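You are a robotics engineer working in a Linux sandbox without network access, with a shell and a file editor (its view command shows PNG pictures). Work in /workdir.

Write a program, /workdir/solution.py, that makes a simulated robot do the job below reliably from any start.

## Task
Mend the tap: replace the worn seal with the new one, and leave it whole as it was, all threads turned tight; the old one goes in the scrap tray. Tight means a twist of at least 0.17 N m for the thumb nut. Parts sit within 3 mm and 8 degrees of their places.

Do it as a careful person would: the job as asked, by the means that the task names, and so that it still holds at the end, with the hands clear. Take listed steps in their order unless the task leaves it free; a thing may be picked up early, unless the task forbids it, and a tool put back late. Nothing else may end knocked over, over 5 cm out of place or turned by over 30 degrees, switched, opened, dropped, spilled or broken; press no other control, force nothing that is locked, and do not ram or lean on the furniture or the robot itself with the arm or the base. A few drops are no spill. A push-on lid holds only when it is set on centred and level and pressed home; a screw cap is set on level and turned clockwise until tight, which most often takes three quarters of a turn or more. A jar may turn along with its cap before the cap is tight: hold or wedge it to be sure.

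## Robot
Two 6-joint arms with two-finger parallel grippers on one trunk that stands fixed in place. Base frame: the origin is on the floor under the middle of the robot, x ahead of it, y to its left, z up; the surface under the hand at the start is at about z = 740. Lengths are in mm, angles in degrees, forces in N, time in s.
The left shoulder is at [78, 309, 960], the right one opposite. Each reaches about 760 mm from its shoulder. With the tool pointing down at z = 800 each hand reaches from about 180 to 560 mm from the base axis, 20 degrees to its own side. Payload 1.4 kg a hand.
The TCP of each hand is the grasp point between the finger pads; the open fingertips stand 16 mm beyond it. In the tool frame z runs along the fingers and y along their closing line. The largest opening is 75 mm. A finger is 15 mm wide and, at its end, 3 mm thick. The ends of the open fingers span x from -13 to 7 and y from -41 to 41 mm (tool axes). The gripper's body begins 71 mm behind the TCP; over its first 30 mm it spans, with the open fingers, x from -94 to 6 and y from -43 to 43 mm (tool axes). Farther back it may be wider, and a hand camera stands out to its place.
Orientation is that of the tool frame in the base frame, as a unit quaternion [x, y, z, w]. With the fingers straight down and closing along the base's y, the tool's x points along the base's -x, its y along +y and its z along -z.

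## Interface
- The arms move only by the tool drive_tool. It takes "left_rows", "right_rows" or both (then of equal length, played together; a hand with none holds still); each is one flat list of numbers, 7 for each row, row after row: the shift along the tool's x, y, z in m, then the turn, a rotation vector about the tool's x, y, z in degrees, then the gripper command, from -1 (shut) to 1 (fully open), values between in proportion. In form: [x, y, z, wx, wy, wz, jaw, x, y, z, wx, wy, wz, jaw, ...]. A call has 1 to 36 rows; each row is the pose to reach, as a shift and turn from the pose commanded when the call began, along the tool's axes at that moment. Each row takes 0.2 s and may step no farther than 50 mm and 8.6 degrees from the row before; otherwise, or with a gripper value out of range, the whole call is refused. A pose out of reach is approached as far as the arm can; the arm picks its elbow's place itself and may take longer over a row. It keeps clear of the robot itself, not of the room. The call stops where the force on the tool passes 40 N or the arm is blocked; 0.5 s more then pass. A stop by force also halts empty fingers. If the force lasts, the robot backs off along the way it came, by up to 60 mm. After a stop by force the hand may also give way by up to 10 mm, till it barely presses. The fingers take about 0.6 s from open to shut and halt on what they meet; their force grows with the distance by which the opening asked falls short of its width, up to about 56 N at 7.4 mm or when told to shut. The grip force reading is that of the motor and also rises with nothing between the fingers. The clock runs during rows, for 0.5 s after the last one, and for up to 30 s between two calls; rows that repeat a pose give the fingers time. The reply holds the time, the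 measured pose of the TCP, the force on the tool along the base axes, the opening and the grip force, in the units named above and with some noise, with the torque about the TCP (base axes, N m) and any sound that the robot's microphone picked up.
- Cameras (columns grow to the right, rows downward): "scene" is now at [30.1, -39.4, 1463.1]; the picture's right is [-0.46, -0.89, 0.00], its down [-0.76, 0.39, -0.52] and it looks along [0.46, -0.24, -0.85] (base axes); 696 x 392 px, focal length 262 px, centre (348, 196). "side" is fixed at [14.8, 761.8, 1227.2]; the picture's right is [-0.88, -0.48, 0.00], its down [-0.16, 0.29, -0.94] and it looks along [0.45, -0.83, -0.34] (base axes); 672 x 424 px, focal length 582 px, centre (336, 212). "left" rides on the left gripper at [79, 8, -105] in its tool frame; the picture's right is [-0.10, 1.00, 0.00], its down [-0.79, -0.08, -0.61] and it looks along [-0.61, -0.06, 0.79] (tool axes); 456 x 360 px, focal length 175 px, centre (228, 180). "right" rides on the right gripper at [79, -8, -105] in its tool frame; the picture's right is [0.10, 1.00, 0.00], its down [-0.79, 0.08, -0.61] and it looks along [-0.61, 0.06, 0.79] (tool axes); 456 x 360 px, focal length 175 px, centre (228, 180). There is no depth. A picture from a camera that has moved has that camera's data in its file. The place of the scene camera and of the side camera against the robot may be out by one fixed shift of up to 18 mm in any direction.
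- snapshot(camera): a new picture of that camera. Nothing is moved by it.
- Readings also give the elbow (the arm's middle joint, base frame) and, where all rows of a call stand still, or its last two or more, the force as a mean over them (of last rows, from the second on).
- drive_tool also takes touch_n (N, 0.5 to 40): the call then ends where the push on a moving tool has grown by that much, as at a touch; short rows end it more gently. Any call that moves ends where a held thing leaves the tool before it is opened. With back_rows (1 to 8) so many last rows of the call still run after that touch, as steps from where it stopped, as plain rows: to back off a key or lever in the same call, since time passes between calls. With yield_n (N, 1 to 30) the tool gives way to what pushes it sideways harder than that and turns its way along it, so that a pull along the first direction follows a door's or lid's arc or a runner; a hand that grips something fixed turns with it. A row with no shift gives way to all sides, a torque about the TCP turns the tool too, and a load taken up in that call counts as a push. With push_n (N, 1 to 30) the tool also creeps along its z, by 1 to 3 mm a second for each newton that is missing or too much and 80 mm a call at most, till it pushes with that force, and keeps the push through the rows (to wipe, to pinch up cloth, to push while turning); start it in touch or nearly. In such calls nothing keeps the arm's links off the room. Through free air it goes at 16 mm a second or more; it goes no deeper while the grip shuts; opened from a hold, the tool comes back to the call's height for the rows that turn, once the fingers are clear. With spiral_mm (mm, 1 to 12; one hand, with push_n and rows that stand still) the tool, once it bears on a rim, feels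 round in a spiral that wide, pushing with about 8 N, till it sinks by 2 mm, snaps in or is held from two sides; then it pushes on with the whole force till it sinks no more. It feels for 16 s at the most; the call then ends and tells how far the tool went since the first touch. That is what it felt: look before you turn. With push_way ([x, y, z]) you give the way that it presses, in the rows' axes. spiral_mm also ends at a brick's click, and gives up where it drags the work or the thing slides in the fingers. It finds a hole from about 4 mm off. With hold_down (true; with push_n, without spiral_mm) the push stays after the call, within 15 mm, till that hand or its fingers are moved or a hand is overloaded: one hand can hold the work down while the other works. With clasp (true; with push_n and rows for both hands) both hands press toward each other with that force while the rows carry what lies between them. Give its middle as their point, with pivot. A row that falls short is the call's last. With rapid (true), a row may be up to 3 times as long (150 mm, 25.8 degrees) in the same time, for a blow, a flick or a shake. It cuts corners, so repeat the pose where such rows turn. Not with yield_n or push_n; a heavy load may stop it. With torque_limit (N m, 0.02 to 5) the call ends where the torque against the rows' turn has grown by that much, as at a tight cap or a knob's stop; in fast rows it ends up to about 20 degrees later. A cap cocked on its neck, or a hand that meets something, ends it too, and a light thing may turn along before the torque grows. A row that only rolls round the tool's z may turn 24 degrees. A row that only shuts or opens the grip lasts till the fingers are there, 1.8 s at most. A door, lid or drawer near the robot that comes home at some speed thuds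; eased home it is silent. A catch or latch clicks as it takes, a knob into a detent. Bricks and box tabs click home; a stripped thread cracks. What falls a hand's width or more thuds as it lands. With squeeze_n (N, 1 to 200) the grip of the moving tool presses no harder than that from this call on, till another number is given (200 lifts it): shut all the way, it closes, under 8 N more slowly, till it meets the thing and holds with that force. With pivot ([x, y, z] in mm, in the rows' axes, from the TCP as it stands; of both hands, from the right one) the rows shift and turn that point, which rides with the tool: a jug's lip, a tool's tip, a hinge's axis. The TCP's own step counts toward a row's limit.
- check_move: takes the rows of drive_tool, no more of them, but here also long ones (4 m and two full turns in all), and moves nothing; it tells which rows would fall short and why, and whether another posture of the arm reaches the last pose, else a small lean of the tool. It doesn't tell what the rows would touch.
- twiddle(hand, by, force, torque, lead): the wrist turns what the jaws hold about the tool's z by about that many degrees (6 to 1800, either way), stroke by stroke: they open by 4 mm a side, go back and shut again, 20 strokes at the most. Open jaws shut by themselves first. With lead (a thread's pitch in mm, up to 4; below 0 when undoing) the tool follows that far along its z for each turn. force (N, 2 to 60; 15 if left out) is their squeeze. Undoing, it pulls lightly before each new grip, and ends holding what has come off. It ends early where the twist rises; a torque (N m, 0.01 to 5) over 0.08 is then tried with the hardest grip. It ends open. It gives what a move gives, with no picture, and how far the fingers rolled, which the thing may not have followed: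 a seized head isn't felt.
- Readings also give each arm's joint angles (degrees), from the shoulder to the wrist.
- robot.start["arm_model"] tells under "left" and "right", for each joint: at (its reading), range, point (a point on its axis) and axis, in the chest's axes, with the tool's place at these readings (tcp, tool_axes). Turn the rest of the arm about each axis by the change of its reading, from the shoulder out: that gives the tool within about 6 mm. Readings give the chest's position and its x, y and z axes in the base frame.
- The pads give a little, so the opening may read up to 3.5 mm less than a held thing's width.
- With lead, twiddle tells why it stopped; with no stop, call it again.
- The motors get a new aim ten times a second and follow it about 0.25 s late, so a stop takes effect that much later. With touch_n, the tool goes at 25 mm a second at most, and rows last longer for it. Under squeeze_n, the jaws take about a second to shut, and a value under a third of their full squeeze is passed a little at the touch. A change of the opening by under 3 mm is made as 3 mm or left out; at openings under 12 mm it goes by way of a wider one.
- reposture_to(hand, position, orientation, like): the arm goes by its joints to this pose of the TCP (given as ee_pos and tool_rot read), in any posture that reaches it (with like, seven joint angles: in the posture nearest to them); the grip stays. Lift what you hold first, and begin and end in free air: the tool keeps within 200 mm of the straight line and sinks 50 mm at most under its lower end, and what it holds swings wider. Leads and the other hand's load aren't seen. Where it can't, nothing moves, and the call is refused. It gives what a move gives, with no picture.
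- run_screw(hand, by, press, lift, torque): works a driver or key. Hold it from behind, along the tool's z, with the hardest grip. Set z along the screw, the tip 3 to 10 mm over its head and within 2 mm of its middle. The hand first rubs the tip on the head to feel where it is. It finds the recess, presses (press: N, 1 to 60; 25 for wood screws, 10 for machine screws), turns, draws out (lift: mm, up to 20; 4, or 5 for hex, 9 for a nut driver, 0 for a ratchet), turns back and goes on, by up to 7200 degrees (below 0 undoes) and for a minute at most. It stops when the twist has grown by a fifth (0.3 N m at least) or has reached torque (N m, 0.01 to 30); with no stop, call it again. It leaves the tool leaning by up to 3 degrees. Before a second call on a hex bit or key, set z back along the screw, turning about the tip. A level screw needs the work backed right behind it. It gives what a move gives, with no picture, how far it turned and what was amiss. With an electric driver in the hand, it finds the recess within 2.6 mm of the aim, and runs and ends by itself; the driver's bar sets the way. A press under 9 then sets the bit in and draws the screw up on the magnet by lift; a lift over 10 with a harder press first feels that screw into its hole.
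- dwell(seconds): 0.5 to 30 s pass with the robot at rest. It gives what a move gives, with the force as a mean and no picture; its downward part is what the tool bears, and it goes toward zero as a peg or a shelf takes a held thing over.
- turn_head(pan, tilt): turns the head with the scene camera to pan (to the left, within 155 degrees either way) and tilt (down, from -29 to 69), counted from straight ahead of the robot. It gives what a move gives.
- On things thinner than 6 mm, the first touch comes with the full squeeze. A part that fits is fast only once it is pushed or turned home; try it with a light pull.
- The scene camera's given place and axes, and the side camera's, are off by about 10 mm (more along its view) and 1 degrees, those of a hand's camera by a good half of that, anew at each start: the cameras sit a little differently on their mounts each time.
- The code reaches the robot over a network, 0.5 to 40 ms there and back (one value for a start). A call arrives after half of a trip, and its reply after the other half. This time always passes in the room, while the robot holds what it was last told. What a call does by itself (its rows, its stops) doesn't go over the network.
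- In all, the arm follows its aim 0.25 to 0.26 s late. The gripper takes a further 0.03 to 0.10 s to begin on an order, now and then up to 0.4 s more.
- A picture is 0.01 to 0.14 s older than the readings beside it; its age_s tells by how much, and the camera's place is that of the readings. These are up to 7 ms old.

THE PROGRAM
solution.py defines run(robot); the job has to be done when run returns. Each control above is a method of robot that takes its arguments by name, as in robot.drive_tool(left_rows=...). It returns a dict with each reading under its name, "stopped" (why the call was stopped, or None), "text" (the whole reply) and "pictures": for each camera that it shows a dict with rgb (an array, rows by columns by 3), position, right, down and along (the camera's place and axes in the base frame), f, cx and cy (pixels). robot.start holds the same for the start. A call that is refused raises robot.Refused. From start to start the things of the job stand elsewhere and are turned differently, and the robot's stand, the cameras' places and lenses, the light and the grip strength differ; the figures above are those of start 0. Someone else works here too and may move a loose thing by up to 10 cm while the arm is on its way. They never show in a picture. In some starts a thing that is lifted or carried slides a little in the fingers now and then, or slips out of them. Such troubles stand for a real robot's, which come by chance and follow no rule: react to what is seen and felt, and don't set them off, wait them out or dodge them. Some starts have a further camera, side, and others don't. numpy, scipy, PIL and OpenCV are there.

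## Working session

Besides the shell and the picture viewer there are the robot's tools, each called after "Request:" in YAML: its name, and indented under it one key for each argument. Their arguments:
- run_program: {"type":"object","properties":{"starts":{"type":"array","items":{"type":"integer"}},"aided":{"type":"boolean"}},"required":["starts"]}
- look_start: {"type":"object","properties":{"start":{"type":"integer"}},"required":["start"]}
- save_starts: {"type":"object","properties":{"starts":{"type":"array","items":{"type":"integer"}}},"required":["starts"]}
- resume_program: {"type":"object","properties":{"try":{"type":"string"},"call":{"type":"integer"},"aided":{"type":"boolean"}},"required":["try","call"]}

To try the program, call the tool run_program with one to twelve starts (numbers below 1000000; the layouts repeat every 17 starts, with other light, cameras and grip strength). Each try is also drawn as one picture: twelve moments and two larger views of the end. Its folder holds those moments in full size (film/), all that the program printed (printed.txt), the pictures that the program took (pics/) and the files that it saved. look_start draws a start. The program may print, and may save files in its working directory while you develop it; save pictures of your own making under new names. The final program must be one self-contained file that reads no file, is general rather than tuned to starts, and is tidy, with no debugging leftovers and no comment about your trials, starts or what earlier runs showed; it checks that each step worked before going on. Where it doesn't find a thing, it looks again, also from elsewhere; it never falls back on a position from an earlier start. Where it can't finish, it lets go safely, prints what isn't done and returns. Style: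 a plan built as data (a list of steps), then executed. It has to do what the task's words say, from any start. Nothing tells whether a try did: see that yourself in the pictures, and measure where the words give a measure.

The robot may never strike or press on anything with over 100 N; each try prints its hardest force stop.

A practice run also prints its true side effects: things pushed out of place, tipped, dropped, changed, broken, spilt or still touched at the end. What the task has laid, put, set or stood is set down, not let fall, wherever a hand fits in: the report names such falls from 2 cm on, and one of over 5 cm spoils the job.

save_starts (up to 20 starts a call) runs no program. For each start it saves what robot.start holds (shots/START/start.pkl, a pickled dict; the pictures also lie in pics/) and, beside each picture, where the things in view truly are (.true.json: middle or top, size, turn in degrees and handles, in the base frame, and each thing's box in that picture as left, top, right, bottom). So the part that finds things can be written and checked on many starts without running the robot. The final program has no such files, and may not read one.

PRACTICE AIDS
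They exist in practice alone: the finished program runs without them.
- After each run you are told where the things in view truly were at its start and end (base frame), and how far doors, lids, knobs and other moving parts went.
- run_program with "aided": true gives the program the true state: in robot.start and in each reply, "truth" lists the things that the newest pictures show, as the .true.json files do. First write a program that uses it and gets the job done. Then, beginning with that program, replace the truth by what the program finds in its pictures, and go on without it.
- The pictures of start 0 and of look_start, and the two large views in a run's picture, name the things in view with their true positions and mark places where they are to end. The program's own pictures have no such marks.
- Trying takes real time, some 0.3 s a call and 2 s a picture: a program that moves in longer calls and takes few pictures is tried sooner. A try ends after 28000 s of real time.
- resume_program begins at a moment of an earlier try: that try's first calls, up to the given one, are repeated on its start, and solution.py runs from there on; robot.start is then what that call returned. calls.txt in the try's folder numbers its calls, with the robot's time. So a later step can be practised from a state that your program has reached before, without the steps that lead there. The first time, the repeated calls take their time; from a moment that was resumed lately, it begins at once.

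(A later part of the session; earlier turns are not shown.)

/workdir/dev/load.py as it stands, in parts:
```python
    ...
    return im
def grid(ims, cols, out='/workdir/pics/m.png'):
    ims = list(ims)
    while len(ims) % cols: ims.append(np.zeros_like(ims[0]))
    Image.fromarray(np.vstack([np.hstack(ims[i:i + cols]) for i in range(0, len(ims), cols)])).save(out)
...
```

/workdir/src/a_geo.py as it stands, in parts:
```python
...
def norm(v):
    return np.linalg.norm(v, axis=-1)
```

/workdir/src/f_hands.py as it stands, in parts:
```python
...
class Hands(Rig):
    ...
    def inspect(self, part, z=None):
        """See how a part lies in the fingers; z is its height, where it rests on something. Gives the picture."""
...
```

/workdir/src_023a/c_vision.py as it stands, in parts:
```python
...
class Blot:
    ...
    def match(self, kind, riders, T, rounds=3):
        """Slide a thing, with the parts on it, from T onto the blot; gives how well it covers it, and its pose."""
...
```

```bash
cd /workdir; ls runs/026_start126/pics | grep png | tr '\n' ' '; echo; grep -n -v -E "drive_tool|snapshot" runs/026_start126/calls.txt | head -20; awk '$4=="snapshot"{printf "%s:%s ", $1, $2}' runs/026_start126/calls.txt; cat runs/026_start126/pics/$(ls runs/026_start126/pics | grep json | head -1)
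```

```text
000_left.png 000_right.png 000_scene.png 000_side.png 004_scene.png 007_right.png 008_right.png 011_right.png 012_right.png 017_left.png 018_left.png 021_left.png 022_left.png 026_left.png 029_left.png 033_left.png 056_left.png 085_left.png 108_left.png 125_left.png 129_left.png 131_left.png 137_left.png 142_right.png 146_right.png 149_right.png 169_right.png 186_right.png 208_right.png 224_right.png 227_right.png 229_right.png 236_right.png 239_right.png 241_right.png 243_right.png 255_right.png 258_right.png 261_right.png 263_right.png 269_right.png 274_left.png 276_left.png 280_left.png 286_left.png 289_left.png 293_left.png 295_left.png 301_left.png 306_right.png 308_right.png 310_right.png 320_right.png 325_right.png 326_right.png 328_right.png 331_right.png 337_right.png 341_left.png 343_left.png 346_left.png 355_left.png 358_left.png 361_left.png 365_left.png 369_left.png 379_left.png 381_left.png 383_left.png 387_left.png 390_left.png 392_left.png 394_left.png 402_left.png 406_left.png 409_left.png 414_left.png 418_left.png 422_left.png 424_left.png 426_left.png 431_left.png 433_left.png 435_left.png 441_left.png 444_left.png 446_left.png 448_left.png 454_left.png 457_left.png 461_left.png 467_left.png 473_left.png 475_left.png 482_left.png 485_left.png 487_left.png 491_left.png 496_left.png 498_left.png 500_left.png 504_left.png 506_left.png 508_left.png 514_left.png 517_left.png 519_left.png 522_left.png 529_left.png 532_left.png 535_left.png 542_left.png 549_left.png 551_left.png 555_left.png 558_left.png 560_left.png 564_left.png 566_left.png 568_left.png 574_left.png 577_left.png 579_left.png 581_left.png 587_left.png 590_left.png 594_left.png 601_left.png 606_left.png 610_left.png 612_left.png 614_left.png 618_left.png 620_left.png 623_left.png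 629_left.png 632_left.png 634_left.png 636_left.png 643_left.png 646_left.png 649_left.png 653_left.png 657_left.png 662_left.png 664_left.png 666_left.png 670_left.png 672_left.png 674_left.png 680_left.png 683_left.png 685_left.png 687_left.png 698_left.png 701_left.png 705_left.png 709_left.png 716_left.png 720_left.png 722_left.png 724_left.png 728_left.png 730_left.png 732_left.png 738_left.png 
1:1 1.3 s reposture_to
2:2 2.6 s reposture_to
3:3 3.7 s turn_head
4:3.7 6:9.0 7:9.9 9:15.0 10:16.0 14:25.6 15:26.6 17:28.8 18:29.8 21:37.6 24:41.1 27:45.2 43:92.2 65:144.5 83:193.1 98:222.0 101:229.3 103:232.4 109:239.9 113:254.2 116:257.5 119:261.6 136:306.9 151:348.6 170:395.6 185:424.1 188:431.1 190:433.7 196:440.3 199:449.0 201:450.7 203:453.0 214:464.2 217:468.0 220:473.9 222:476.1 228:483.6 232:497.5 234:499.2 238:503.8 244:509.5 247:515.1 250:523.1 252:525.5 258:533.0 262:548.0 264:549.6 266:551.1 276:561.5 281:572.4 282:572.8 284:574.5 286:577.1 292:584.4 296:595.6 298:598.4 301:601.4 309:610.3 312:614.3 315:622.9 319:627.2 323:631.6 332:643.6 334:646.1 336:648.9 340:653.5 343:661.4 345:664.1 347:666.7 355:674.6 358:677.9 361:686.2 366:691.7 370:695.7 374:705.6 376:708.9 378:712.2 382:720.5 384:726.5 386:728.7 392:736.0 395:740.5 397:742.9 399:745.4 405:751.0 408:754.7 411:762.8 417:769.3 423:775.9 425:778.4 432:786.1 435:789.7 437:792.1 441:797.0 445:806.1 447:809.3 449:812.5 453:820.6 455:826.7 457:828.9 463:836.5 466:840.2 468:842.5 470:845.0 477:851.6 480:855.1 483:863.2 490:870.8 497:878.7 499:880.4 503:889.2 505:892.3 507:895.5 511:903.9 513:910.1 515:912.4 521:919.6 524:923.6 526:925.9 528:928.4 534:934.2 537:937.9 540:946.0 547:953.9 552:959.1 556:968.6 558:971.8 560:975.1 564:983.8 566:989.1 568:991.4 574:999.5 577:1003.5 579:1005.9 581:1008.0 588:1014.7 591:1018.2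 594:1025.2 598:1029.4 602:1034.1 606:1044.0 608:1047.2 610:1050.3 614:1058.5 616:1063.7 618:1066.1 624:1073.5 627:1077.0 629:1079.2 631:1081.4 642:1092.8 645:1096.3 648:1103.4 652:1107.1 659:1114.5 663:1123.4 665:1126.7 667:1130.0 671:1138.8 673:1143.3 675:1146.4 681:1154.0 {"position": [222.4, 147.9, 1099.8], "right": [0.1049, 0.9944, -0.0119], "down": [0.7875, -0.0757, 0.6117], "along": [0.6074, -0.0735, -0.791], "f": 175.2, "cx": 228.0, "cy": 180.0, "age_s": 0.112}
```

View /workdir/runs/026_start126/film.png

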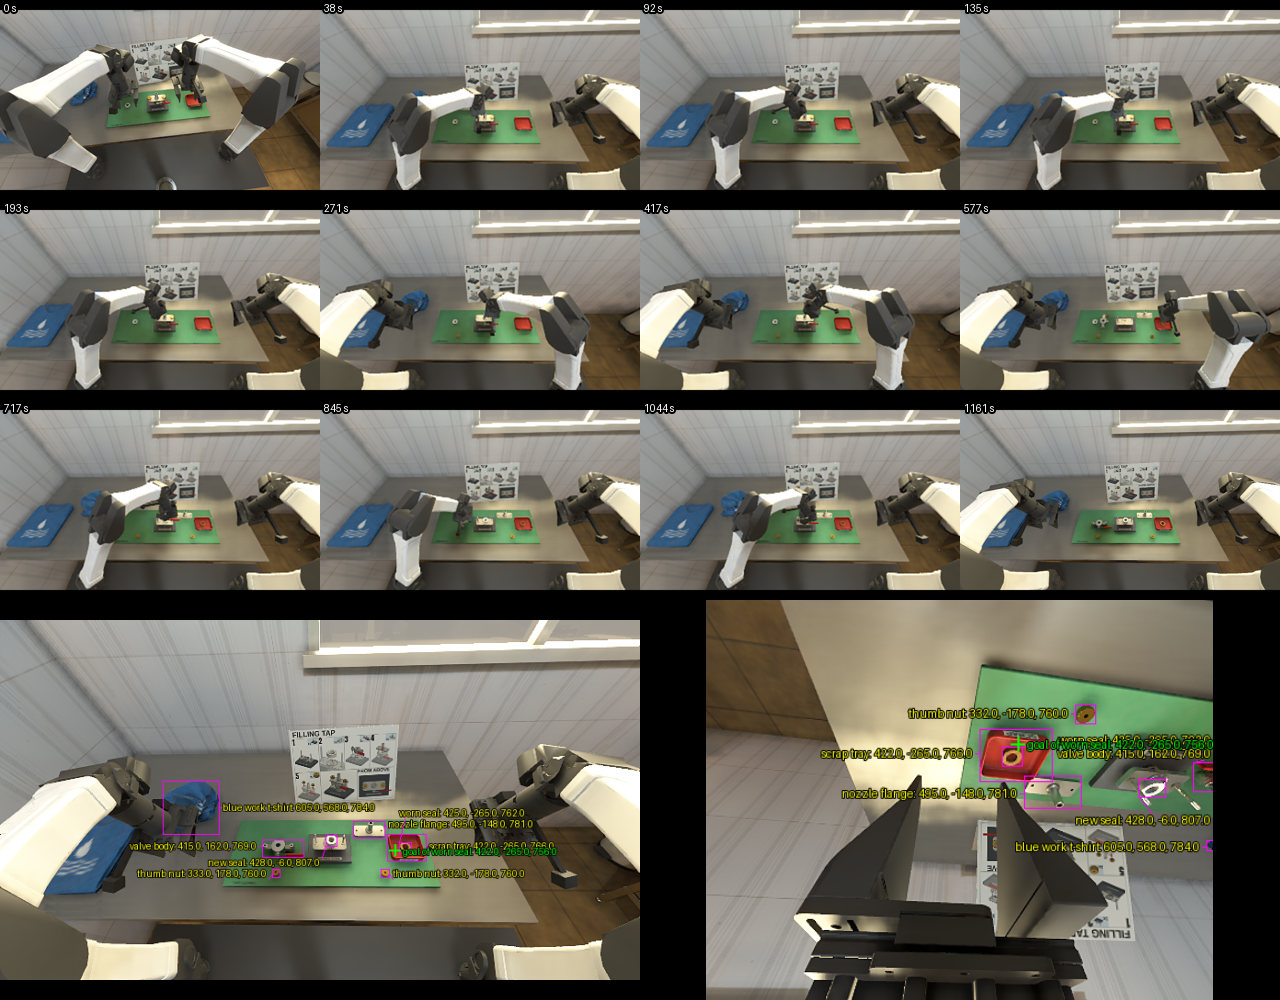

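```bash
cd /workdir && cat > dev/pm.py <<'EOF'
# pm.py run_dir cols scale x0,y0,x1,y1 names... : montage of the program's own pictures
import sys, glob, cv2, numpy as np
d, cols, s, box = sys.argv[1], int(sys.argv[2]), float(sys.argv[3]), list(map(int, sys.argv[4].split(',')))
ims = []
for n in sys.argv[5:]:
    im = cv2.imread(glob.glob(f'/workdir/runs/{d}/pics/{n}_*.png')[0])[box[1]:box[3], box[0]:box[2]]
    im = np.ascontiguousarray(cv2.resize(im, None, fx=s, fy=s, interpolation=cv2.INTER_CUBIC)[::-1, ::-1]); cv2.putText(im, n, (4, 16), 0, 0.6, (0, 255, 255), 2); ims.append(im)
while len(ims) % cols: ims.append(ims[0] * 0)
cv2.imwrite('/workdir/pics/m.png', np.vstack([np.hstack(ims[i:i + cols]) for i in range(0, len(ims), cols)]))
EOF
python3 dev/pm.py 026_start126 3 3 165,95,315,215 346 355 358 361 365 369 379 381 383; sed -n 296,345p runs/026_start126/calls.txt | tr '\n' ';'
```

```text
296 595.6 s snapshot;297 598.4 s drive_tool;298 598.4 s snapshot;299 600.3 s drive_tool;300 601.4 s drive_tool;301 601.4 s snapshot;302 603.6 s drive_tool;303 604.7 s drive_tool;304 605.8 s drive_tool;305 606.9 s drive_tool;306 608.0 s drive_tool;307 608.8 s drive_tool;308 610.3 s drive_tool;309 610.3 s snapshot;310 613.0 s drive_tool;311 614.3 s drive_tool;312 614.3 s snapshot;313 617.9 s drive_tool;314 622.9 s drive_tool;315 622.9 s snapshot;316 624.9 s drive_tool;317 626.0 s drive_tool;318 627.2 s drive_tool;319 627.2 s snapshot;320 628.9 s drive_tool;321 630.1 s drive_tool;322 631.6 s drive_tool;323 631.6 s snapshot;324 633.9 s drive_tool;325 635.4 s drive_tool;326 636.9 s drive_tool;327 638.5 s drive_tool;328 639.8 s drive_tool;329 641.1 s drive_tool;330 642.4 s drive_tool;331 643.6 s drive_tool;332 643.6 s snapshot;333 646.1 s drive_tool;334 646.1 s snapshot;335 648.9 s drive_tool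;336 648.9 s snapshot;337 650.6 s drive_tool;338 652.1 s drive_tool;339 653.4 s drive_tool;340 653.5 s snapshot;341 656.0 s drive_tool;342 661.4 s drive_tool;343 661.4 s snapshot;344 664.1 s drive_tool;345 664.1 s snapshot;
```

View /workdir/pics/m.png

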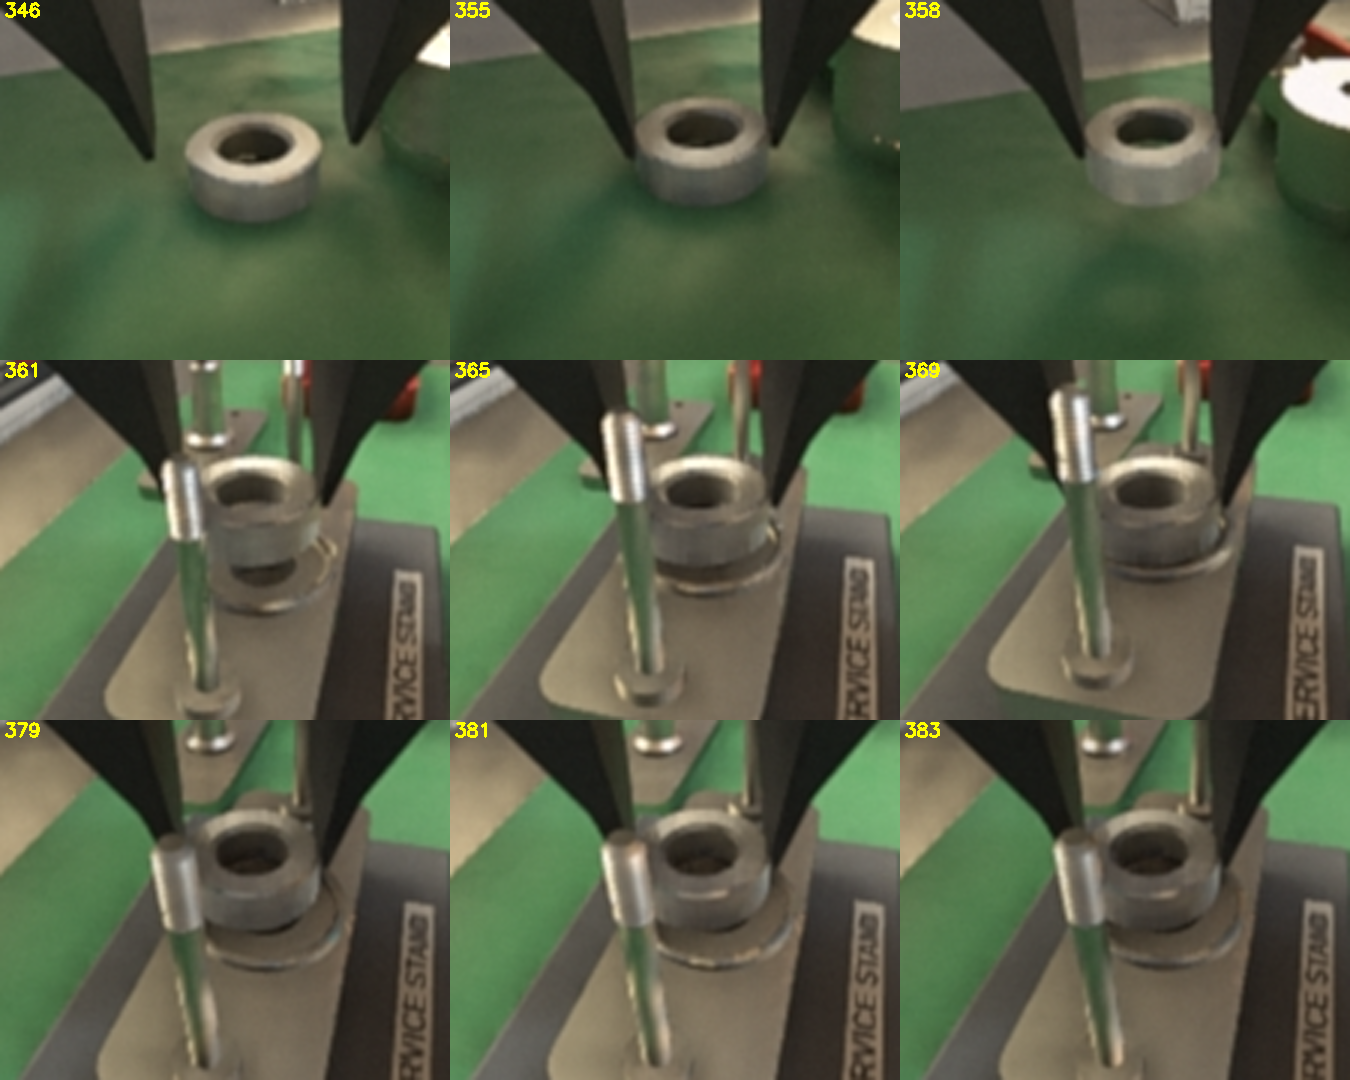

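```bash
cd /workdir && for d in runs/025_start*; do echo "== $d"; awk '/===== 8 /{p=1} /===== 9 /{p=0} p' $d/printed.txt | awk '/PLAN/{print} /DIP/{p=1} p' | grep -v "look#" | sed -E 's/^\[[0-9]+ [0-9]+s\] +//; s/ q3 [0-9]+//; s/move [lr] \[[^]]*\] //' | cut -c1-135 | head -15; done | head -150
```

```text
== runs/025_start102
PLAN new seal ('right', 'yaw', 55, 'tilt', 20, 'goal', array([ 0.46,  0.68, 46.  ]), 21, 'hand yaw', 76)
DIP 10.0 [-1.7 -1.  -5.5 -0.4  0.6  0. ] F [-1.1 -0.3  4.5]
new seal [ 0.3  0.2 47.9] [-1.2  0.9 25.3] moved [-0.1 -0.  -0. ] score 0.88 true-est [-0.3 -0.4  0.1] yaw 196 tilt 2
miss [-1.  -0.3 -0.5 -0.2  0.2  0.5] F [ 7.5  4.9 -1.5] load 0
miss [-0.7  0.1  3.2 -0.1  0.2 -0.2] F [2.2 1.5 6.1] load 0
miss [-0.7 -0.3  2.4 -0.1  0.2 -0.1] F [1.6 2.4 9. ] load -3
miss [-0.5 -0.6  1.2 -0.1  0.2  0.1] F [ 0.8  1.3 11.2] load -6
miss [-0.7 -0.9  0.7 -0.2  0.2  0.1] F [-0.2  1.1 13.4] load -9
miss [-1.  -1.4  0.4 -0.3  0.3  0. ] F [ 2.9  1.9 16.8] load -12
miss [-1.5 -1.7 -0.3 -0.4  0.3  0. ] F [ 4.2  2.8 20.4] load -15
miss [-2.8 -2.8 -2.1 -0.6  0.6  0. ] F [ 0.7  0.9 23. ] load -18
new seal [ 0.3  0.3 46.1] [ 0.1 -0.  21.2] moved [-0. -0. -0.] score 0.85 true-est [-0.3 -0.3 -0.1] yaw 192 tilt 0
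grip 52 51.9 0.1 shift [1.6 1.8 3.5]
miss [ 0.9  0.6 -0.9 -0.1  0.2  0. ] F [ 2.2  0.9 -3.1] load 0.0
new seal [ 0.3  0.3 46.1] [ 0.  -0.  21.2] moved [ 0.  -0.  -0.6] score 0.86 true-est [-0.3 -0.3 -0.1] yaw 192 tilt 0
== runs/025_start103
PLAN new seal ('left', 'yaw', -1, 'tilt', 20, 'goal', array([-0.56,  1.49, 46.  ]), -71, 'hand yaw', -71)
DIP 8.1 [-0.2  0.1 -1.7  0.1  0.1 -0.1] F [-6.4  2.2  3.5]
new seal [ 0.7  0.3 49.4] [ -0.4   0.4 -71.4] moved [ 0.1 -0.   0.1] score 0.78 true-est [ 0.2 -0.3 -0.4] yaw 150 tilt 1
new seal [ 0.7  0.2 49.3] [ -0.3   0.5 -71.4] moved [ 0.1 -0.1  0. ] score 0.75 true-est [ 0.2 -0.2 -0.3] yaw 150 tilt 1
new seal [ 0.2  2.3 41.1] [ -1.5  -1.1 -71.3] moved [-0.5  2.  -8.2] score 0.8 true-est [ 0.8 -2.5  7.9] yaw 150 tilt 1
miss [ 1.  -0.3  1.7 -0.2 -0.2  0.2] F [ 8.3 -2.4 -0.6] load 0
miss [ 1.1 -0.4  5.  -0.2 -0.2  0.2] F [ 2.9 -0.8  6.6] load 0
miss [ 0.8 -0.3  4.4 -0.2 -0.1  0.2] F [ 1.9 -0.1  7.8] load -3
miss [ 0.6 -0.2  3.6 -0.  -0.1  0.2] F [-3.1  1.1  9.7] load -6
miss [ 0.2 -0.   2.9  0.1 -0.   0.2] F [ 0.8  0.  13.1] load -9
miss [-0.1  0.1  2.2  0.1  0.1  0.2] F [-2.   0.8 17.1] load -12
miss [-0.4  0.3  1.4  0.2  0.1  0.1] F [ 0.8  0.5 21.4] load -15
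miss [-1.4  0.7 -2.   0.6  0.5  0. ] F [-2.1  0.8 22.4] load -18
new seal [-1.1  0.6 45.2] [  0.2   0.2 -70.6] moved [-0.1 -0.1  0.1] score 0.58 true-est [0.1 0.5 0.8] yaw 151 tilt 0
new seal [-0.5 -0.3 45.8] [  0.9   1.  -70.6] moved [ 0.5 -1.   0.7] score 0.74 true-est [-0.5  1.4  0.2] yaw 151 tilt 0
== runs/025_start104
PLAN new seal ('left', 'yaw', -15, 'tilt', 25, 'goal', array([ 0.41,  0.2 , 46.  ]), -56, 'hand yaw', -71)
DIP 8.7 [-1.   0.8 -3.9  0.2  0.3  0. ] F [-7.5  5.7  2.6]
new seal [ 0.5 -0.1 47.4] [  0.5   0.7 -57. ] moved [-0.1  0.  -0.1] score 0.84 true-est [-0.6  1.2  0.6] yaw 169 tilt 1
miss [-0.5 -0.5  0.5  0.  -0.1 -0.3] F [10.3 -8.1 -0.1] load 0
miss [-0.5 -0.7  3.5 -0.1 -0.1 -0. ] F [ 4.9 -3.6  6.3] load 0
miss [-0.7 -0.5  2.  -0.1 -0.  -0. ] F [ 1.2 -0.9  7.8] load -3
miss [-1.1 -0.3  0.9  0.   0.1 -0. ] F [ 4.5 -3.9 11.2] load -6
miss [-1.4  0.  -0.3  0.1  0.2 -0. ] F [-3.   1.1 13.4] load -9
miss [-1.8  0.3 -0.9  0.2  0.4 -0. ] F [-3.6  0.9 16. ] load -12
miss [-2.5  0.9 -2.   0.5  0.6 -0. ] F [-7.   5.5 18.6] load -15
miss [-3.7  1.8 -2.8  0.4  0.6  0.1] F [-3.4  2.5 14.9] load -18
new seal [ 0.4 -0.5 45.6] [ -0.1  -0.1 -55.9] moved [-0. -0.  0.] score 0.79 true-est [-0.4  0.5  0.4] yaw 170 tilt 0
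new seal [ 0.4 -0.6 45.7] [ -0.3  -0.3 -55.9] moved [ 0.  -0.1  0.1] score 0.76 true-est [-0.4  0.5  0.3] yaw 170 tilt 0
new seal [ 0.3 -0.4 45.8] [ -0.2  -0.3 -55.9] moved [-0.1  0.1  0.2] score 0.76 true-est [-0.3  0.4  0.2] yaw 170 tilt 0
grip 52 51.6 0.1 shift [ 2.2 -1.9  4.5]
== runs/025_start105
PLAN new seal ('left', 'yaw', -4, 'tilt', 20, 'goal', array([-1.49,  1.77, 46.  ]), -56, 'hand yaw', -60)
DIP 9.2 [-0.8  0.5 -3.5  0.3  0.5 -0. ] F [-3.   1.4  3.4]
new seal [-1.6  1.7 48.2] [ -0.1   0.8 -54.7] moved [-0.   0.1 -0. ] score 0.9 true-est [-0.5 -0.7 -0.2] yaw 28 tilt 1
miss [ 0.6 -0.1  1.  -0.  -0.2  0.3] F [ 9.3 -4.1 -0.6] load 0
miss [ 0.7 -0.1  5.   0.  -0.2  0.2] F [-3.   1.7  4.9] load 0
miss [ 0.7 -0.   4.4  0.  -0.2  0.2] F [ 2.5 -1.3  9.1] load -3
miss [ 0.3  0.1  3.9  0.1 -0.1  0.2] F [-3.5  1.6 10.5] load -6
miss [ 0.2  0.3  2.7  0.1 -0.1  0.1] F [-0.4 -0.1 12.8] load -9
miss [ 0.1  0.7  1.5  0.2 -0.1  0.1] F [-1.6  0.5 16.5] load -12
miss [-0.3  0.9  1.   0.3 -0.   0.1] F [-1.3  0.1 20. ] load -15
miss [-0.5  1.4  0.4  0.5  0.1  0.1] F [-3.2  1.7 22.4] load -18
new seal [-1.6  1.9 46. ] [  0.1  -0.1 -56.4] moved [-0. -0.  0.] score 0.81 true-est [-0.4 -0.9  0. ] yaw 27 tilt 0
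grip 52 51.8 0.0 shift [ 1.9 -2.   3.1]
miss [ 1.7 -0.9  1.7 -0.2 -0.3 -0. ] F [ 1.1 -1.  -4.1] load 0.0
new seal [-1.7  1.7 45.9] [  0.   -0.  -56.4] moved [-0.   0.  -0.8] score 0.86 true-est [-0.3 -0.7  0.1] yaw 27 tilt 0
== runs/025_start106
PLAN new seal ('left', 'yaw', 30, 'tilt', 20, 'goal', array([-1.21,  1.15, 46.  ]), -99, 'hand yaw', -70)
DIP 10.8 [-1.7  0.7 -6.   0.3  0.8  0. ] F [-7.4  2.4  3.2]
new seal [-2.2  1.4 47.8] [  -1.     0.8 -101. ] moved [0.1 0.  0. ] score 0.62 true-est [-1.   1.6  1.2] yaw 212 tilt 2
new seal [-2.1  1.3 47.7] [  -1.1    0.7 -101. ] moved [ 0.1 -0.1 -0. ] score 0.62 true-est [-1.   1.7  1.3] yaw 212 tilt 2
new seal [-2.6  2.6 48.6] [  -0.9    1.4 -101. ] moved [-0.4  1.2  0.8] score 0.71 true-est [-0.6  0.4  0.4] yaw 212 tilt 2
miss [ 0.3 -0.1  0.2  0.2 -0.  -0.2] F [ 9.2 -2.7 -0.5] load 0
miss [ 0.2 -0.3  4.4  0.1 -0.   0. ] F [3.  0.3 7.3] load 0
miss [ 0.1 -0.   4.   0.3  0.   0.1] F [-1.8  1.3  8.7] load -3
miss [-0.1 -0.1  3.9  0.3  0.   0.1] F [ 0.1  0.7 11.9] load -6
miss [-0.3  0.2  3.6  0.4  0.1  0.1] F [ 0.4  1.7 15.1] load -9
miss [-0.4  0.5  3.4  0.4  0.1  0.1] F [-0.7  1.2 17. ] load -12
miss [-0.6  0.8  3.1  0.6  0.2  0.1] F [-1.8  2.2 19.1] load -15
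miss [-0.6  0.9  1.8  0.6  0.2  0.1] F [-3.6  1.5 21.4] load -18
new seal [-1.9  1.  46.8] [  0.2   0.2 -99.4] moved [ 0.   0.1 -0.1] score 0.5 true-est [-1.1  1.   1.2] yaw 214 tilt 4
new seal [-1.8  0.4 48.1] [  0.2   0.2 -99.4] moved [ 0.1 -0.6  1.3] score 0.55 true-est [-1.2  1.6 -0.1] yaw 214 tilt 4
== runs/025_start107
PLAN new seal ('left', 'yaw', 8, 'tilt', 20, 'goal', array([-0.33,  1.48, 46.  ]), -79, 'hand yaw', -71)
DIP 9.0 [-0.7  0.3 -2.9  0.1  0.3 -0. ] F [-5.4  1.7  3.3]
new seal [-0.7  0.3 48.5] [ -0.7   1.  -83.4] moved [ 0.  0. -0.] score 0.67 true-est [-0.4 -0.3 -0.5] yaw 20 tilt 2
new seal [-0.6  0.2 48.3] [ -0.8   0.7 -83.4] moved [ 0.1 -0.1 -0.1] score 0.64 true-est [-0.5 -0.2 -0.3] yaw 20 tilt 2
new seal [-1.6  3.8 41.4] [ -0.    1.8 -83.4] moved [-0.8  3.5 -7.1] score 0.7 true-est [ 0.4 -3.7  6.6] yaw 20 tilt 2
miss [ 0.4 -0.   2.4  0.1 -0.4 -0.1] F [ 8.2 -0.6 -0.7] load 0
miss [ 0.3 -0.1  5.6  0.1 -0.4 -0.1] F [-1.   1.2  6.1] load 0
miss [-0.1 -0.   4.7  0.1 -0.3  0. ] F [-2.5  2.2  9. ] load -3
miss [-0.2  0.1  4.2  0.2 -0.2  0. ] F [-4.6  3.  10.4] load -6
miss [ 0.   0.3  1.5  0.2 -0.   0.1] F [-4.   3.  13.1] load -9
miss [-0.2  0.2  0.5  0.3  0.1  0. ] F [-4.5  3.6 16.8] load -12
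miss [-0.3  0.4 -0.3  0.4  0.2  0.1] F [-1.4  0.7 19. ] load -15
miss [-0.7  1.1 -0.6  0.5  0.4  0.1] F [ 3.6 -0.4 16.7] load -18
new seal [-0.9  0.9 46.5] [  0.1   0.1 -78.5] moved [ 0.2 -0.   0. ] score 0.74 true-est [-0.1 -0.9 -0.5] yaw 25 tilt 0
new seal [-0.8  0.5 46.2] [ -0.3  -0.5 -78.5] moved [ 0.3 -0.4 -0.2] score 0.74 true-est [-0.2 -0.5 -0.2] yaw 25 tilt 0
== runs/025_start108
PLAN new seal ('left', 'yaw', -17, 'tilt', 25, 'goal', array([-0.18, -0.02, 46.  ]), -54, 'hand yaw', -71)
DIP 8.6 [-1.2  1.  -4.1  0.3  0.4 -0. ] F [-11.3   7.9   1.6]
new seal [-0.5 -1.3 47.8] [ -0.1   0.4 -52.6] moved [ 0. -0.  0.] score 0.54 true-est [0.5 1.3 0.2] yaw -81 tilt 2
new seal [-0.7 -0.8 48.6] [  1.6   2.2 -52.6] moved [-0.1  0.5  0.8] score 0.75 true-est [ 0.5  1.  -0.6] yaw -81 tilt 2
new seal [-0.8 -0.3 48.9] [  1.7   2.3 -52.6] moved [-0.3  1.   1.1] score 0.73 true-est [ 0.6  0.6 -0.9] yaw -81 tilt 2
miss [ 0.4 -0.2  1.4  0.2 -0.   0.2] F [ 8.2 -8.   1.2] load 0
miss [-0.1 -0.4  5.   0.   0.1  0.1] F [ 0.3 -1.2  4.2] load 0
miss [-0.2 -0.6  4.   0.   0.1 -0. ] F [-2.6  0.   7.2] load -3
miss [-0.6 -0.1  2.7  0.1  0.2 -0.1] F [-3.   1.2 10.5] load -6
miss [-0.9 -0.2  2.2  0.2  0.3 -0.2] F [-1.3  0.  13.9] load -9
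miss [-1.5  0.2 -0.9  0.3  0.4 -0.2] F [-1.8 -1.2 16.8] load -12
miss [-1.7  1.  -1.6  0.4  0.6 -0.2] F [ 0.  -1.6 13.6] load -15
miss [-2.5  1.2 -2.4  0.5  0.7 -0.3] F [ 2.8 -3.2 16.3] load -18
new seal [-0.6 -1.7 46.2] [ -0.1   0.3 -54. ] moved [0.1 0.  0.1] score 0.67 true-est [-0.4  1.7 -0.2] yaw -83 tilt 0
new seal [-0.5 -1.9 46.3] [  0.3   0.7 -54. ] moved [ 0.2 -0.3  0.1] score 0.66 true-est [-0.5  2.  -0.3] yaw -83 tilt 0
== runs/025_start109
PLAN new seal ('left', 'yaw', -58, 'tilt', 20, 'goal', array([-0.23,  1.08, 46.  ]), -12, 'hand yaw', -70)
DIP 10.2 [-1.   0.8 -4.6  0.3  0.4  0. ] F [-4.   1.9  3.5]
new seal [-1.   0.7 48.5] [  1.1   0.7 -13.8] moved [0.2 0.  0. ] score 0.62 true-est [-0.1  0.4 -0.5] yaw 39 tilt 0
new seal [-0.9  0.3 48.3] [  0.9   0.6 -13.8] moved [ 0.3 -0.4 -0.2] score 0.73 true-est [-0.2  0.8 -0.3] yaw 39 tilt 0
new seal [-0.7 -0.6 47.7] [  0.6   0.4 -13.8] moved [ 0.5 -1.2 -0.8] score 0.7 true-est [-0.4  1.6  0.3] yaw 39 tilt 0
miss [-0.  -0.5  0.7 -0.  -0.4 -0.4] F [ 5.5 -5.5 -1. ] load 0
miss [ 0.  -0.5  4.5 -0.1 -0.4 -0.2] F [ 0.6 -0.5  5.7] load 0
miss [-0.1 -0.4  4.  -0.1 -0.3 -0.1] F [ 0.  -1.4  7.1] load -3
miss [-0.4 -0.5  3.3 -0.1 -0.2  0.1] F [ 0.1 -1.1  9.6] load -6
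miss [-0.6 -0.7  2.8 -0.1 -0.2  0.1] F [-0.8 -0.8 12.2] load -9
miss [-0.9 -0.3  1.4  0.  -0.   0.2] F [-3.   0.9 13. ] load -12
miss [-1.4 -0.1  0.3  0.1  0.   0.1] F [-0.1 -2.1 15.8] load -15
miss [-1.7  0.3 -0.4  0.3  0.2 -0. ] F [-5.3  2.2 15.8] load -18
new seal [-0.4 -0.1 46.4] [  0.1  -0.2 -12.6] moved [ 0.1  0.1 -0. ] score 0.71 true-est [-0.6  1.1 -0.4] yaw 40 tilt 1
new seal [-0.3 -0.4 46.2] [  0.1  -0.2 -12.6] moved [ 0.1 -0.2 -0.3] score 0.71 true-est [-0.7  1.4 -0.2] yaw 40 tilt 1
== runs/025_start110
PLAN new seal ('left', 'yaw', -10, 'tilt', 25, 'goal', array([-0.41,  2.84, 46.  ]), -48, 'hand yaw', -58)
DIP 9.4 [-1.6  0.8 -4.5  0.2  0.4 -0. ] F [-9.1  4.4  3.1]
new seal [-1.1  0.5 48.2] [  1.    2.3 -46.6] moved [ 0. -0.  0.] score 0.67 true-est [ 0.9 -0.3 -0.2] yaw 49 tilt 2
new seal [-1.2  0.7 48.4] [  1.2   2.7 -46.6] moved [-0.1  0.2  0.3] score 0.79 true-est [ 1.  -0.5 -0.4] yaw 49 tilt 2
new seal [-1.5  1.2 48.8] [  1.6   3.2 -46.6] moved [-0.4  0.7  0.6] score 0.74 true-est [ 1.2 -0.9 -0.8] yaw 49 tilt 2
miss [-0.5  0.3  1.3  0.1  0.1  0.1] F [10.2 -5.2 -0.5] load 0
miss [-0.4  0.4  4.6 -0.2  0.1  0.1] F [ 1.1 -0.7  5.6] load 0
miss [-0.9  0.7  3.6 -0.1  0.2  0.1] F [-2.7  0.6  6.8] load -3
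miss [-0.9  1.2  1.5  0.   0.2  0.2] F [ 1.2 -0.4 11. ] load -6
miss [-1.5  1.6  0.6  0.1  0.3  0.2] F [-9.3  2.2 11.2] load -9
miss [-1.9  1.7 -0.5  0.3  0.7  0.1] F [-8.7  2.4 14.9] load -12
miss [-2.   1.8 -1.4  0.4  0.7  0.1] F [-0.5 -0.2 20.5] load -15
miss [-3.4  2.6 -2.3  0.6  1.   0.1] F [ 4.1 -2.2 16.9] load -18
new seal [-1.2  0.9 46.4] [ -0.2   0.3 -47.7] moved [ 0.  0. -0.] score 0.62 true-est [ 1.1 -0.9 -0.4] yaw 48 tilt 0
new seal [-1.   0.5 46.1] [ -0.5  -0.1 -47.7] moved [ 0.3 -0.4 -0.3] score 0.64 true-est [ 0.9 -0.5 -0.1] yaw 48 tilt 0
== runs/025_start111
PLAN new seal ('left', 'yaw', 18, 'tilt', 20, 'goal', array([ 0.07,  0.85, 46.  ]), -88, 'hand yaw', -69)
DIP 7.8 [-0.3  0.1 -2.5  0.1  0.1 -0. ] F [-7.7  2.6  2.9]
new seal [-0.   0.7 48.1] [ -0.1   1.3 -91.2] moved [ 0.  0. -0.] score 0.8 true-est [-0.1 -0.6 -0.1] yaw 71 tilt 2
new seal [-0.1  0.8 48. ] [  0.1   1.7 -91.2] moved [-0.   0.1 -0.1] score 0.8 true-est [-0.  -0.7 -0. ] yaw 71 tilt 2
new seal [-0.2  1.5 48.3] [  0.3   2.2 -91.2] moved [-0.2  0.8  0.2] score 0.74 true-est [ 0.1 -1.3 -0.3] yaw 71 tilt 2
```

Request:
save_starts:
  starts: [126,115,121,128]

```text
shots/126: start.pkl, pics/000_scene.true.json, pics/000_right.true.json, pics/000_left.true.json, pics/000_side.true.json
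shots/115: start.pkl, pics/000_scene.true.json, pics/000_right.true.json, pics/000_left.true.json, pics/000_side.true.json
shots/121: start.pkl, pics/000_scene.true.json, pics/000_right.true.json, pics/000_left.true.json, pics/000_side.true.json
shots/128: start.pkl, pics/000_scene.true.json, pics/000_right.true.json, pics/000_left.true.json, pics/000_side.true.json
```

```bash
cd /workdir && cat > dev/t41.py <<'EOF'
# statistics of inspect(): the three fits, their scores and their true errors
import glob, re, numpy as np, collections
np.set_printoptions(suppress=True, precision=1, linewidth=200)
rows = []
for f in sorted(glob.glob('/workdir/runs/02[2345]_start*/printed.txt')):
    groups = collections.OrderedDict()
    for l in open(f):
        m = re.match(r'\[(\d+) \d+s\]\s+((?:new|worn) seal|body|flange|(?:left|right) nut) \[(.*?)\] \[.*?\] moved \[(.*?)\] score (\S+) true-est \[(.*?)\]', l)
        if m: groups.setdefault((m[1], m[2]), []).append((float(m[5]), np.array(m[4].split(), float), np.array(m[6].split(), float), np.array(m[3].split(), float)))
    for (n, name), g in groups.items():
        if len(g) in (2, 3) and np.linalg.norm((g[0][3] - g[0][1]) - (g[-1][3] - g[-1][1])) < 2.5: rows.append((f.split('/')[-2], n, name, g))
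print(len(rows))
for run, n, name, g in rows:
    s = [x[0] for x in g]; e = [np.linalg.norm(x[2]) for x in g]; pick = int(np.argmax(np.array(s) - [0, .05, .1][:len(s)]))
    jump = [np.linalg.norm(x[1]) for x in g]
    if max(jump) > 2.5 and (pick > 0 or e[0] > min(e) + 1.5) and min(e) < 20: print(run, n, name, 'scores', s, 'jump', np.array(jump), 'err', np.array(e), 'pick', pick, 'BAD' if e[pick if s[pick] - [0, .05, .1][pick] > .55 else 0] > min(e) + 1.5 else '')
EOF
python3 dev/t41.py
```

```text
550
022_start36 334 new seal scores [0.56, 0.7, 0.65] jump [0.1 0.9 8.2] err [1.3 1.4 9.1] pick 1 
022_start37 444 flange scores [0.42, 0.97] jump [0.5 2.5] err [3.4 2.2] pick 1 
022_start38 173 right nut scores [0.22, 0.77, 0.74] jump [0.  1.5 2.8] err [1.5 1.  2.9] pick 1 
022_start43 698 right nut scores [0.61, 0.7, 0.64] jump [0.  0.9 2.9] err [4.2 4.8 3.5] pick 1 
022_start43 701 right nut scores [0.61, 0.67, 0.68] jump [0.1 0.5 3.4] err [1.7 1.7 2.3] pick 1 
022_start43 984 right nut scores [0.55, 0.61, 0.62] jump [0.1 0.1 3.9] err [2.9 3.  3. ] pick 1 
022_start43 1046 right nut scores [0.66, 0.79, 0.76] jump [0.  3.2 3.4] err [3.4 3.4 3.4] pick 1 
022_start43 1064 right nut scores [0.5, 0.66, 0.47] jump [0.1 3.2 0.3] err [2.1 2.6 2. ] pick 1 
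022_start43 1142 right nut scores [0.54, 0.63, 0.62] jump [0.  0.2 2.6] err [2.5 2.6 3.5] pick 1 
022_start43 1177 right nut scores [0.63, 0.76, 0.76] jump [0.1 3.4 3.6] err [3.4 2.9 2.6] pick 1 
022_start43 1183 right nut scores [0.59, 0.8, 0.8] jump [0.1 3.3 3.6] err [2.9 3.6 3.3] pick 1 
022_start44 95 left nut scores [0.52, 0.55, 0.62] jump [0.1 0.2 8.4] err [11.  10.8  5.7] pick 0 BAD
022_start44 98 left nut scores [0.21, 0.27, 0.62] jump [0.2 0.5 8.3] err [11.1 11.5  7.6] pick 2 BAD
023_start51 357 worn seal scores [0.61, 0.76, 0.75] jump [0.1 0.6 3.2] err [2.1 2.4 5.2] pick 1 
023_start51 396 worn seal scores [0.66, 0.78, 0.69] jump [0.2 0.5 3.4] err [2.  2.4 5.2] pick 1 
023_start51 434 worn seal scores [0.62, 0.74, 0.67] jump [0.1 0.7 4.1] err [1.6 2.  5.4] pick 1 
023_start55 102 left nut scores [0.18, 0.28, 0.36] jump [0.1 1.3 5. ] err [6.2 5.9 9.9] pick 2 
023_start59 305 body scores [0.46, 0.87] jump [0.3 3.5] err [5.4 1.5] pick 1 
023_start60 209 right nut scores [0.45, 0.98] jump [0.1 3. ] err [3.8 0.8] pick 1 
023_start61 210 right nut scores [0.31, 0.63, 0.69] jump [0.1 1.3 5.5] err [3.6 3.1 6.3] pick 2 BAD
023_start62 177 right nut scores [0.49, 0.79, 0.77] jump [0.2 1.6 3.8] err [1.4 0.8 3. ] pick 1 
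023_start66 295 worn seal scores [0.65, 0.8, 0.8] jump [0.3 1.8 3.2] err [1.4 0.8 2.1] pick 1 
024_start69 226 right nut scores [0.56, 0.8, 0.82] jump [0.1 1.3 4.2] err [3.3 2.7 3.1] pick 1 
024_start69 314 body scores [0.41, 0.88] jump [0.2 3.6] err [5.6 3.9] pick 1 
024_start69 423 new seal scores [0.24, 0.72, 0.78] jump [0.1 1.6 2.5] err [1.8 0.7 0.9] pick 2 
024_start71 139 left nut scores [0.41, 0.57, 0.45] jump [0.1 1.  3.3] err [1.2 1.7 2.2] pick 1 
024_start72 554 right nut scores [0.0, 0.95] jump [0.  2.8] err [4.1 2.2] pick 1 
024_start75 186 right nut scores [0.46, 0.67, 0.85] jump [0.3 1.1 2.6] err [1.8 1.  1.5] pick 2 
024_start75 425 left nut scores [0.32, 0.56, 0.57] jump [0.2 1.  6. ] err [1.8 1.6 7.7] pick 1 
024_start75 428 left nut scores [0.44, 0.63, 0.69] jump [0.1 4.3 5.2] err [1.6 4.  4.1] pick 2 BAD
024_start75 430 left nut scores [0.53, 0.56, 0.53] jump [0.1 0.1 4.4] err [4.6 4.5 1.1] pick 0 BAD
024_start75 471 left nut scores [0.43, 0.5, 0.54] jump [0.1 0.6 2.7] err [3.6 3.9 5. ] pick 1 
024_start75 493 left nut scores [0.43, 0.43, 0.56] jump [0.3 0.3 6.1] err [7.7 7.8 1.7] pick 2 BAD
024_start75 496 left nut scores [0.47, 0.51, 0.6] jump [0.1 3.  4.2] err [6.6 5.5 5.9] pick 2 
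024_start75 503 left nut scores [0.41, 0.47, 0.47] jump [0.1 2.6 2.7] err [6.  5.  4.4] pick 1 BAD
024_start75 510 left nut scores [0.35, 0.61, 0.69] jump [0.1 3.1 4. ] err [6.3 5.4 6.1] pick 2 
024_start75 516 left nut scores [0.45, 0.47, 0.6] jump [0.  0.1 4.7] err [6.1 6.1 7.3] pick 2 
024_start75 518 left nut scores [0.47, 0.47, 0.63] jump [0.1 0.1 4.7] err [5.7 5.9 7.6] pick 2 
024_start75 524 left nut scores [0.5, 0.55, 0.61] jump [0.1 0.4 4.8] err [5.8 6.3 8.7] pick 2 
024_start75 527 left nut scores [0.5, 0.52, 0.62] jump [0.1 0.4 4.5] err [5.5 5.8 7.2] pick 2 
024_start75 534 left nut scores [0.38, 0.42, 0.59] jump [0.1 2.8 5.1] err [4.9 5.2 5.2] pick 2 
024_start75 536 left nut scores [0.43, 0.48, 0.59] jump [0.  0.4 5.1] err [4.8 5.2 5.3] pick 2 
024_start75 538 left nut scores [0.49, 0.48, 0.69] jump [0.  0.5 5.8] err [5.  5.4 6.9] pick 2 BAD
024_start75 545 left nut scores [0.39, 0.53, 0.57] jump [0.1 4.2 4.1] err [ 6.9 10.7  5.5] pick 1 
024_start75 552 left nut scores [0.39, 0.39, 0.51] jump [0.1 0.5 5.5] err [7.1 6.8 7.9] pick 2 
024_start75 560 left nut scores [0.46, 0.45, 0.57] jump [0.  0.5 6.4] err [7.1 7.  8.5] pick 2 
024_start75 562 left nut scores [0.35, 0.35, 0.54] jump [0.  0.3 5.5] err [7.6 7.4 7.6] pick 2 
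024_start75 569 left nut scores [0.35, 0.35, 0.49] jump [0.  0.4 4.7] err [6.8 6.7 6.3] pick 2 
024_start75 584 left nut scores [0.33, 0.35, 0.58] jump [0.  0.4 8.1] err [ 6.7  6.5 13.2] pick 2 
024_start75 600 left nut scores [0.45, 0.45, 0.57] jump [0.1 0.4 5.4] err [6.5 6.2 6.7] pick 2 
024_start75 632 left nut scores [0.45, 0.45, 0.44] jump [0.1 0.4 5. ] err [7.  6.8 5.1] pick 0 BAD
024_start75 634 left nut scores [0.44, 0.48, 0.53] jump [0.  0.3 4.5] err [7.3 7.3 5.5] pick 0 BAD
024_start75 641 left nut scores [0.4, 0.57, 0.55] jump [0.  4.1 4.1] err [6.8 4.5 5.8] pick 1 BAD
024_start75 648 left nut scores [0.44, 0.45, 0.57] jump [0.  0.6 4.6] err [6.6 6.5 5.9] pick 2 
024_start75 656 left nut scores [0.3, 0.47, 0.48] jump [0.  3.6 3.8] err [5.9 3.5 2.7] pick 1 BAD
024_start75 658 left nut scores [0.45, 0.5, 0.55] jump [0.1 3.8 6.4] err [ 7.3  4.9 13.1] pick 2 BAD
024_start75 665 left nut scores [0.38, 0.53, 0.51] jump [0.  3.8 3.8] err [6.5 4.3 4.3] pick 1 BAD
024_start75 672 left nut scores [0.38, 0.6, 0.58] jump [0.  3.5 3.4] err [6.4 4.1 4.2] pick 1 BAD
024_start75 680 left nut scores [0.43, 0.49, 0.57] jump [0.1 3.7 4.5] err [6.4 4.1 5.8] pick 2 BAD
024_start76 97 left nut scores [0.22, 0.67, 0.68] jump [0.1 3.5 5.1] err [3.6 3.1 5.6] pick 1 
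024_start76 353 new seal scores [0.59, 0.71, 0.72] jump [0.1 2.  3.9] err [0.9 2.9 4.7] pick 1 BAD
024_start76 360 new seal scores [0.54, 0.67, 0.72] jump [0.1 1.7 3.6] err [2.9 1.3 6.1] pick 1 
024_start76 408 new seal scores [0.46, 0.5, 0.56] jump [0.4 2.2 5. ] err [ 6.1  8.2 10.3] pick 2 
024_start76 411 new seal scores [0.35, 0.39, 0.8] jump [0.1 1.  6.5] err [5.8 6.4 1.5] pick 2 
024_start76 429 new seal scores [0.49, 0.55, 0.64] jump [0.  0.3 5.8] err [0.5 0.6 5.8] pick 2 
024_start78 367 new seal scores [0.49, 0.6, 0.67] jump [0.1 1.3 3.5] err [1.5 1.6 2.3] pick 2 
024_start78 664 right nut scores [0.29, 0.47, 0.52] jump [0.1 0.7 5.4] err [1.7 1.9 5.8] pick 2 
024_start78 667 right nut scores [0.31, 0.39, 0.47] jump [0.1 2.8 1.3] err [1.8 1.4 2.6] pick 2 
024_start78 669 right nut scores [0.31, 0.47, 0.47] jump [0.1 2.5 1.8] err [1.4 1.9 2.5] pick 1 
024_start79 507 right nut scores [0.46, 0.6, 0.67] jump [0.9 1.5 3.7] err [2.2 1.7 0.5] pick 2 
024_start79 510 right nut scores [0.48, 0.55, 0.55] jump [0.1 0.3 2.5] err [0.9 1.  2.9] pick 1 
024_start79 513 right nut scores [0.49, 0.53, 0.62] jump [0.1 4.1 4.7] err [1.7 3.8 4.4] pick 2 
024_start79 547 right nut scores [0.49, 0.49, 0.63] jump [0.1 0.2 4.9] err [0.9 0.8 4. ] pick 2 
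024_start85 98 left nut scores [0.26, 0.46, 0.51] jump [0.2 0.9 7.2] err [4.3 4.5 8.6] pick 1 
025_start103 90 left nut scores [-2.04, 0.8] jump [0. 3.] err [2.5 1.9] pick 1 
025_start104 550 right nut scores [-0.22, 1.0] jump [0.  3.1] err [4.9 3.1] pick 1 
025_start106 327 new seal scores [0.5, 0.55, 0.67] jump [0.1 1.4 4. ] err [1.9 2.  2.2] pick 2 
025_start108 208 right nut scores [0.62, 0.91] jump [3.  3.9] err [2.2 2.6] pick 1 
025_start108 327 new seal scores [0.64, 0.71, 0.71] jump [0.1 0.3 2.8] err [2.3 2.1 1.5] pick 1 
025_start110 93 left nut scores [-1.59, 0.75, 0.78] jump [0.2 2.8 3. ] err [2.7 1.2 1.3] pick 1 
025_start111 99 left nut scores [-0.37, 0.73, 0.76] jump [0.1 4.1 4.3] err [3.8 2.  2.7] pick 1 
```

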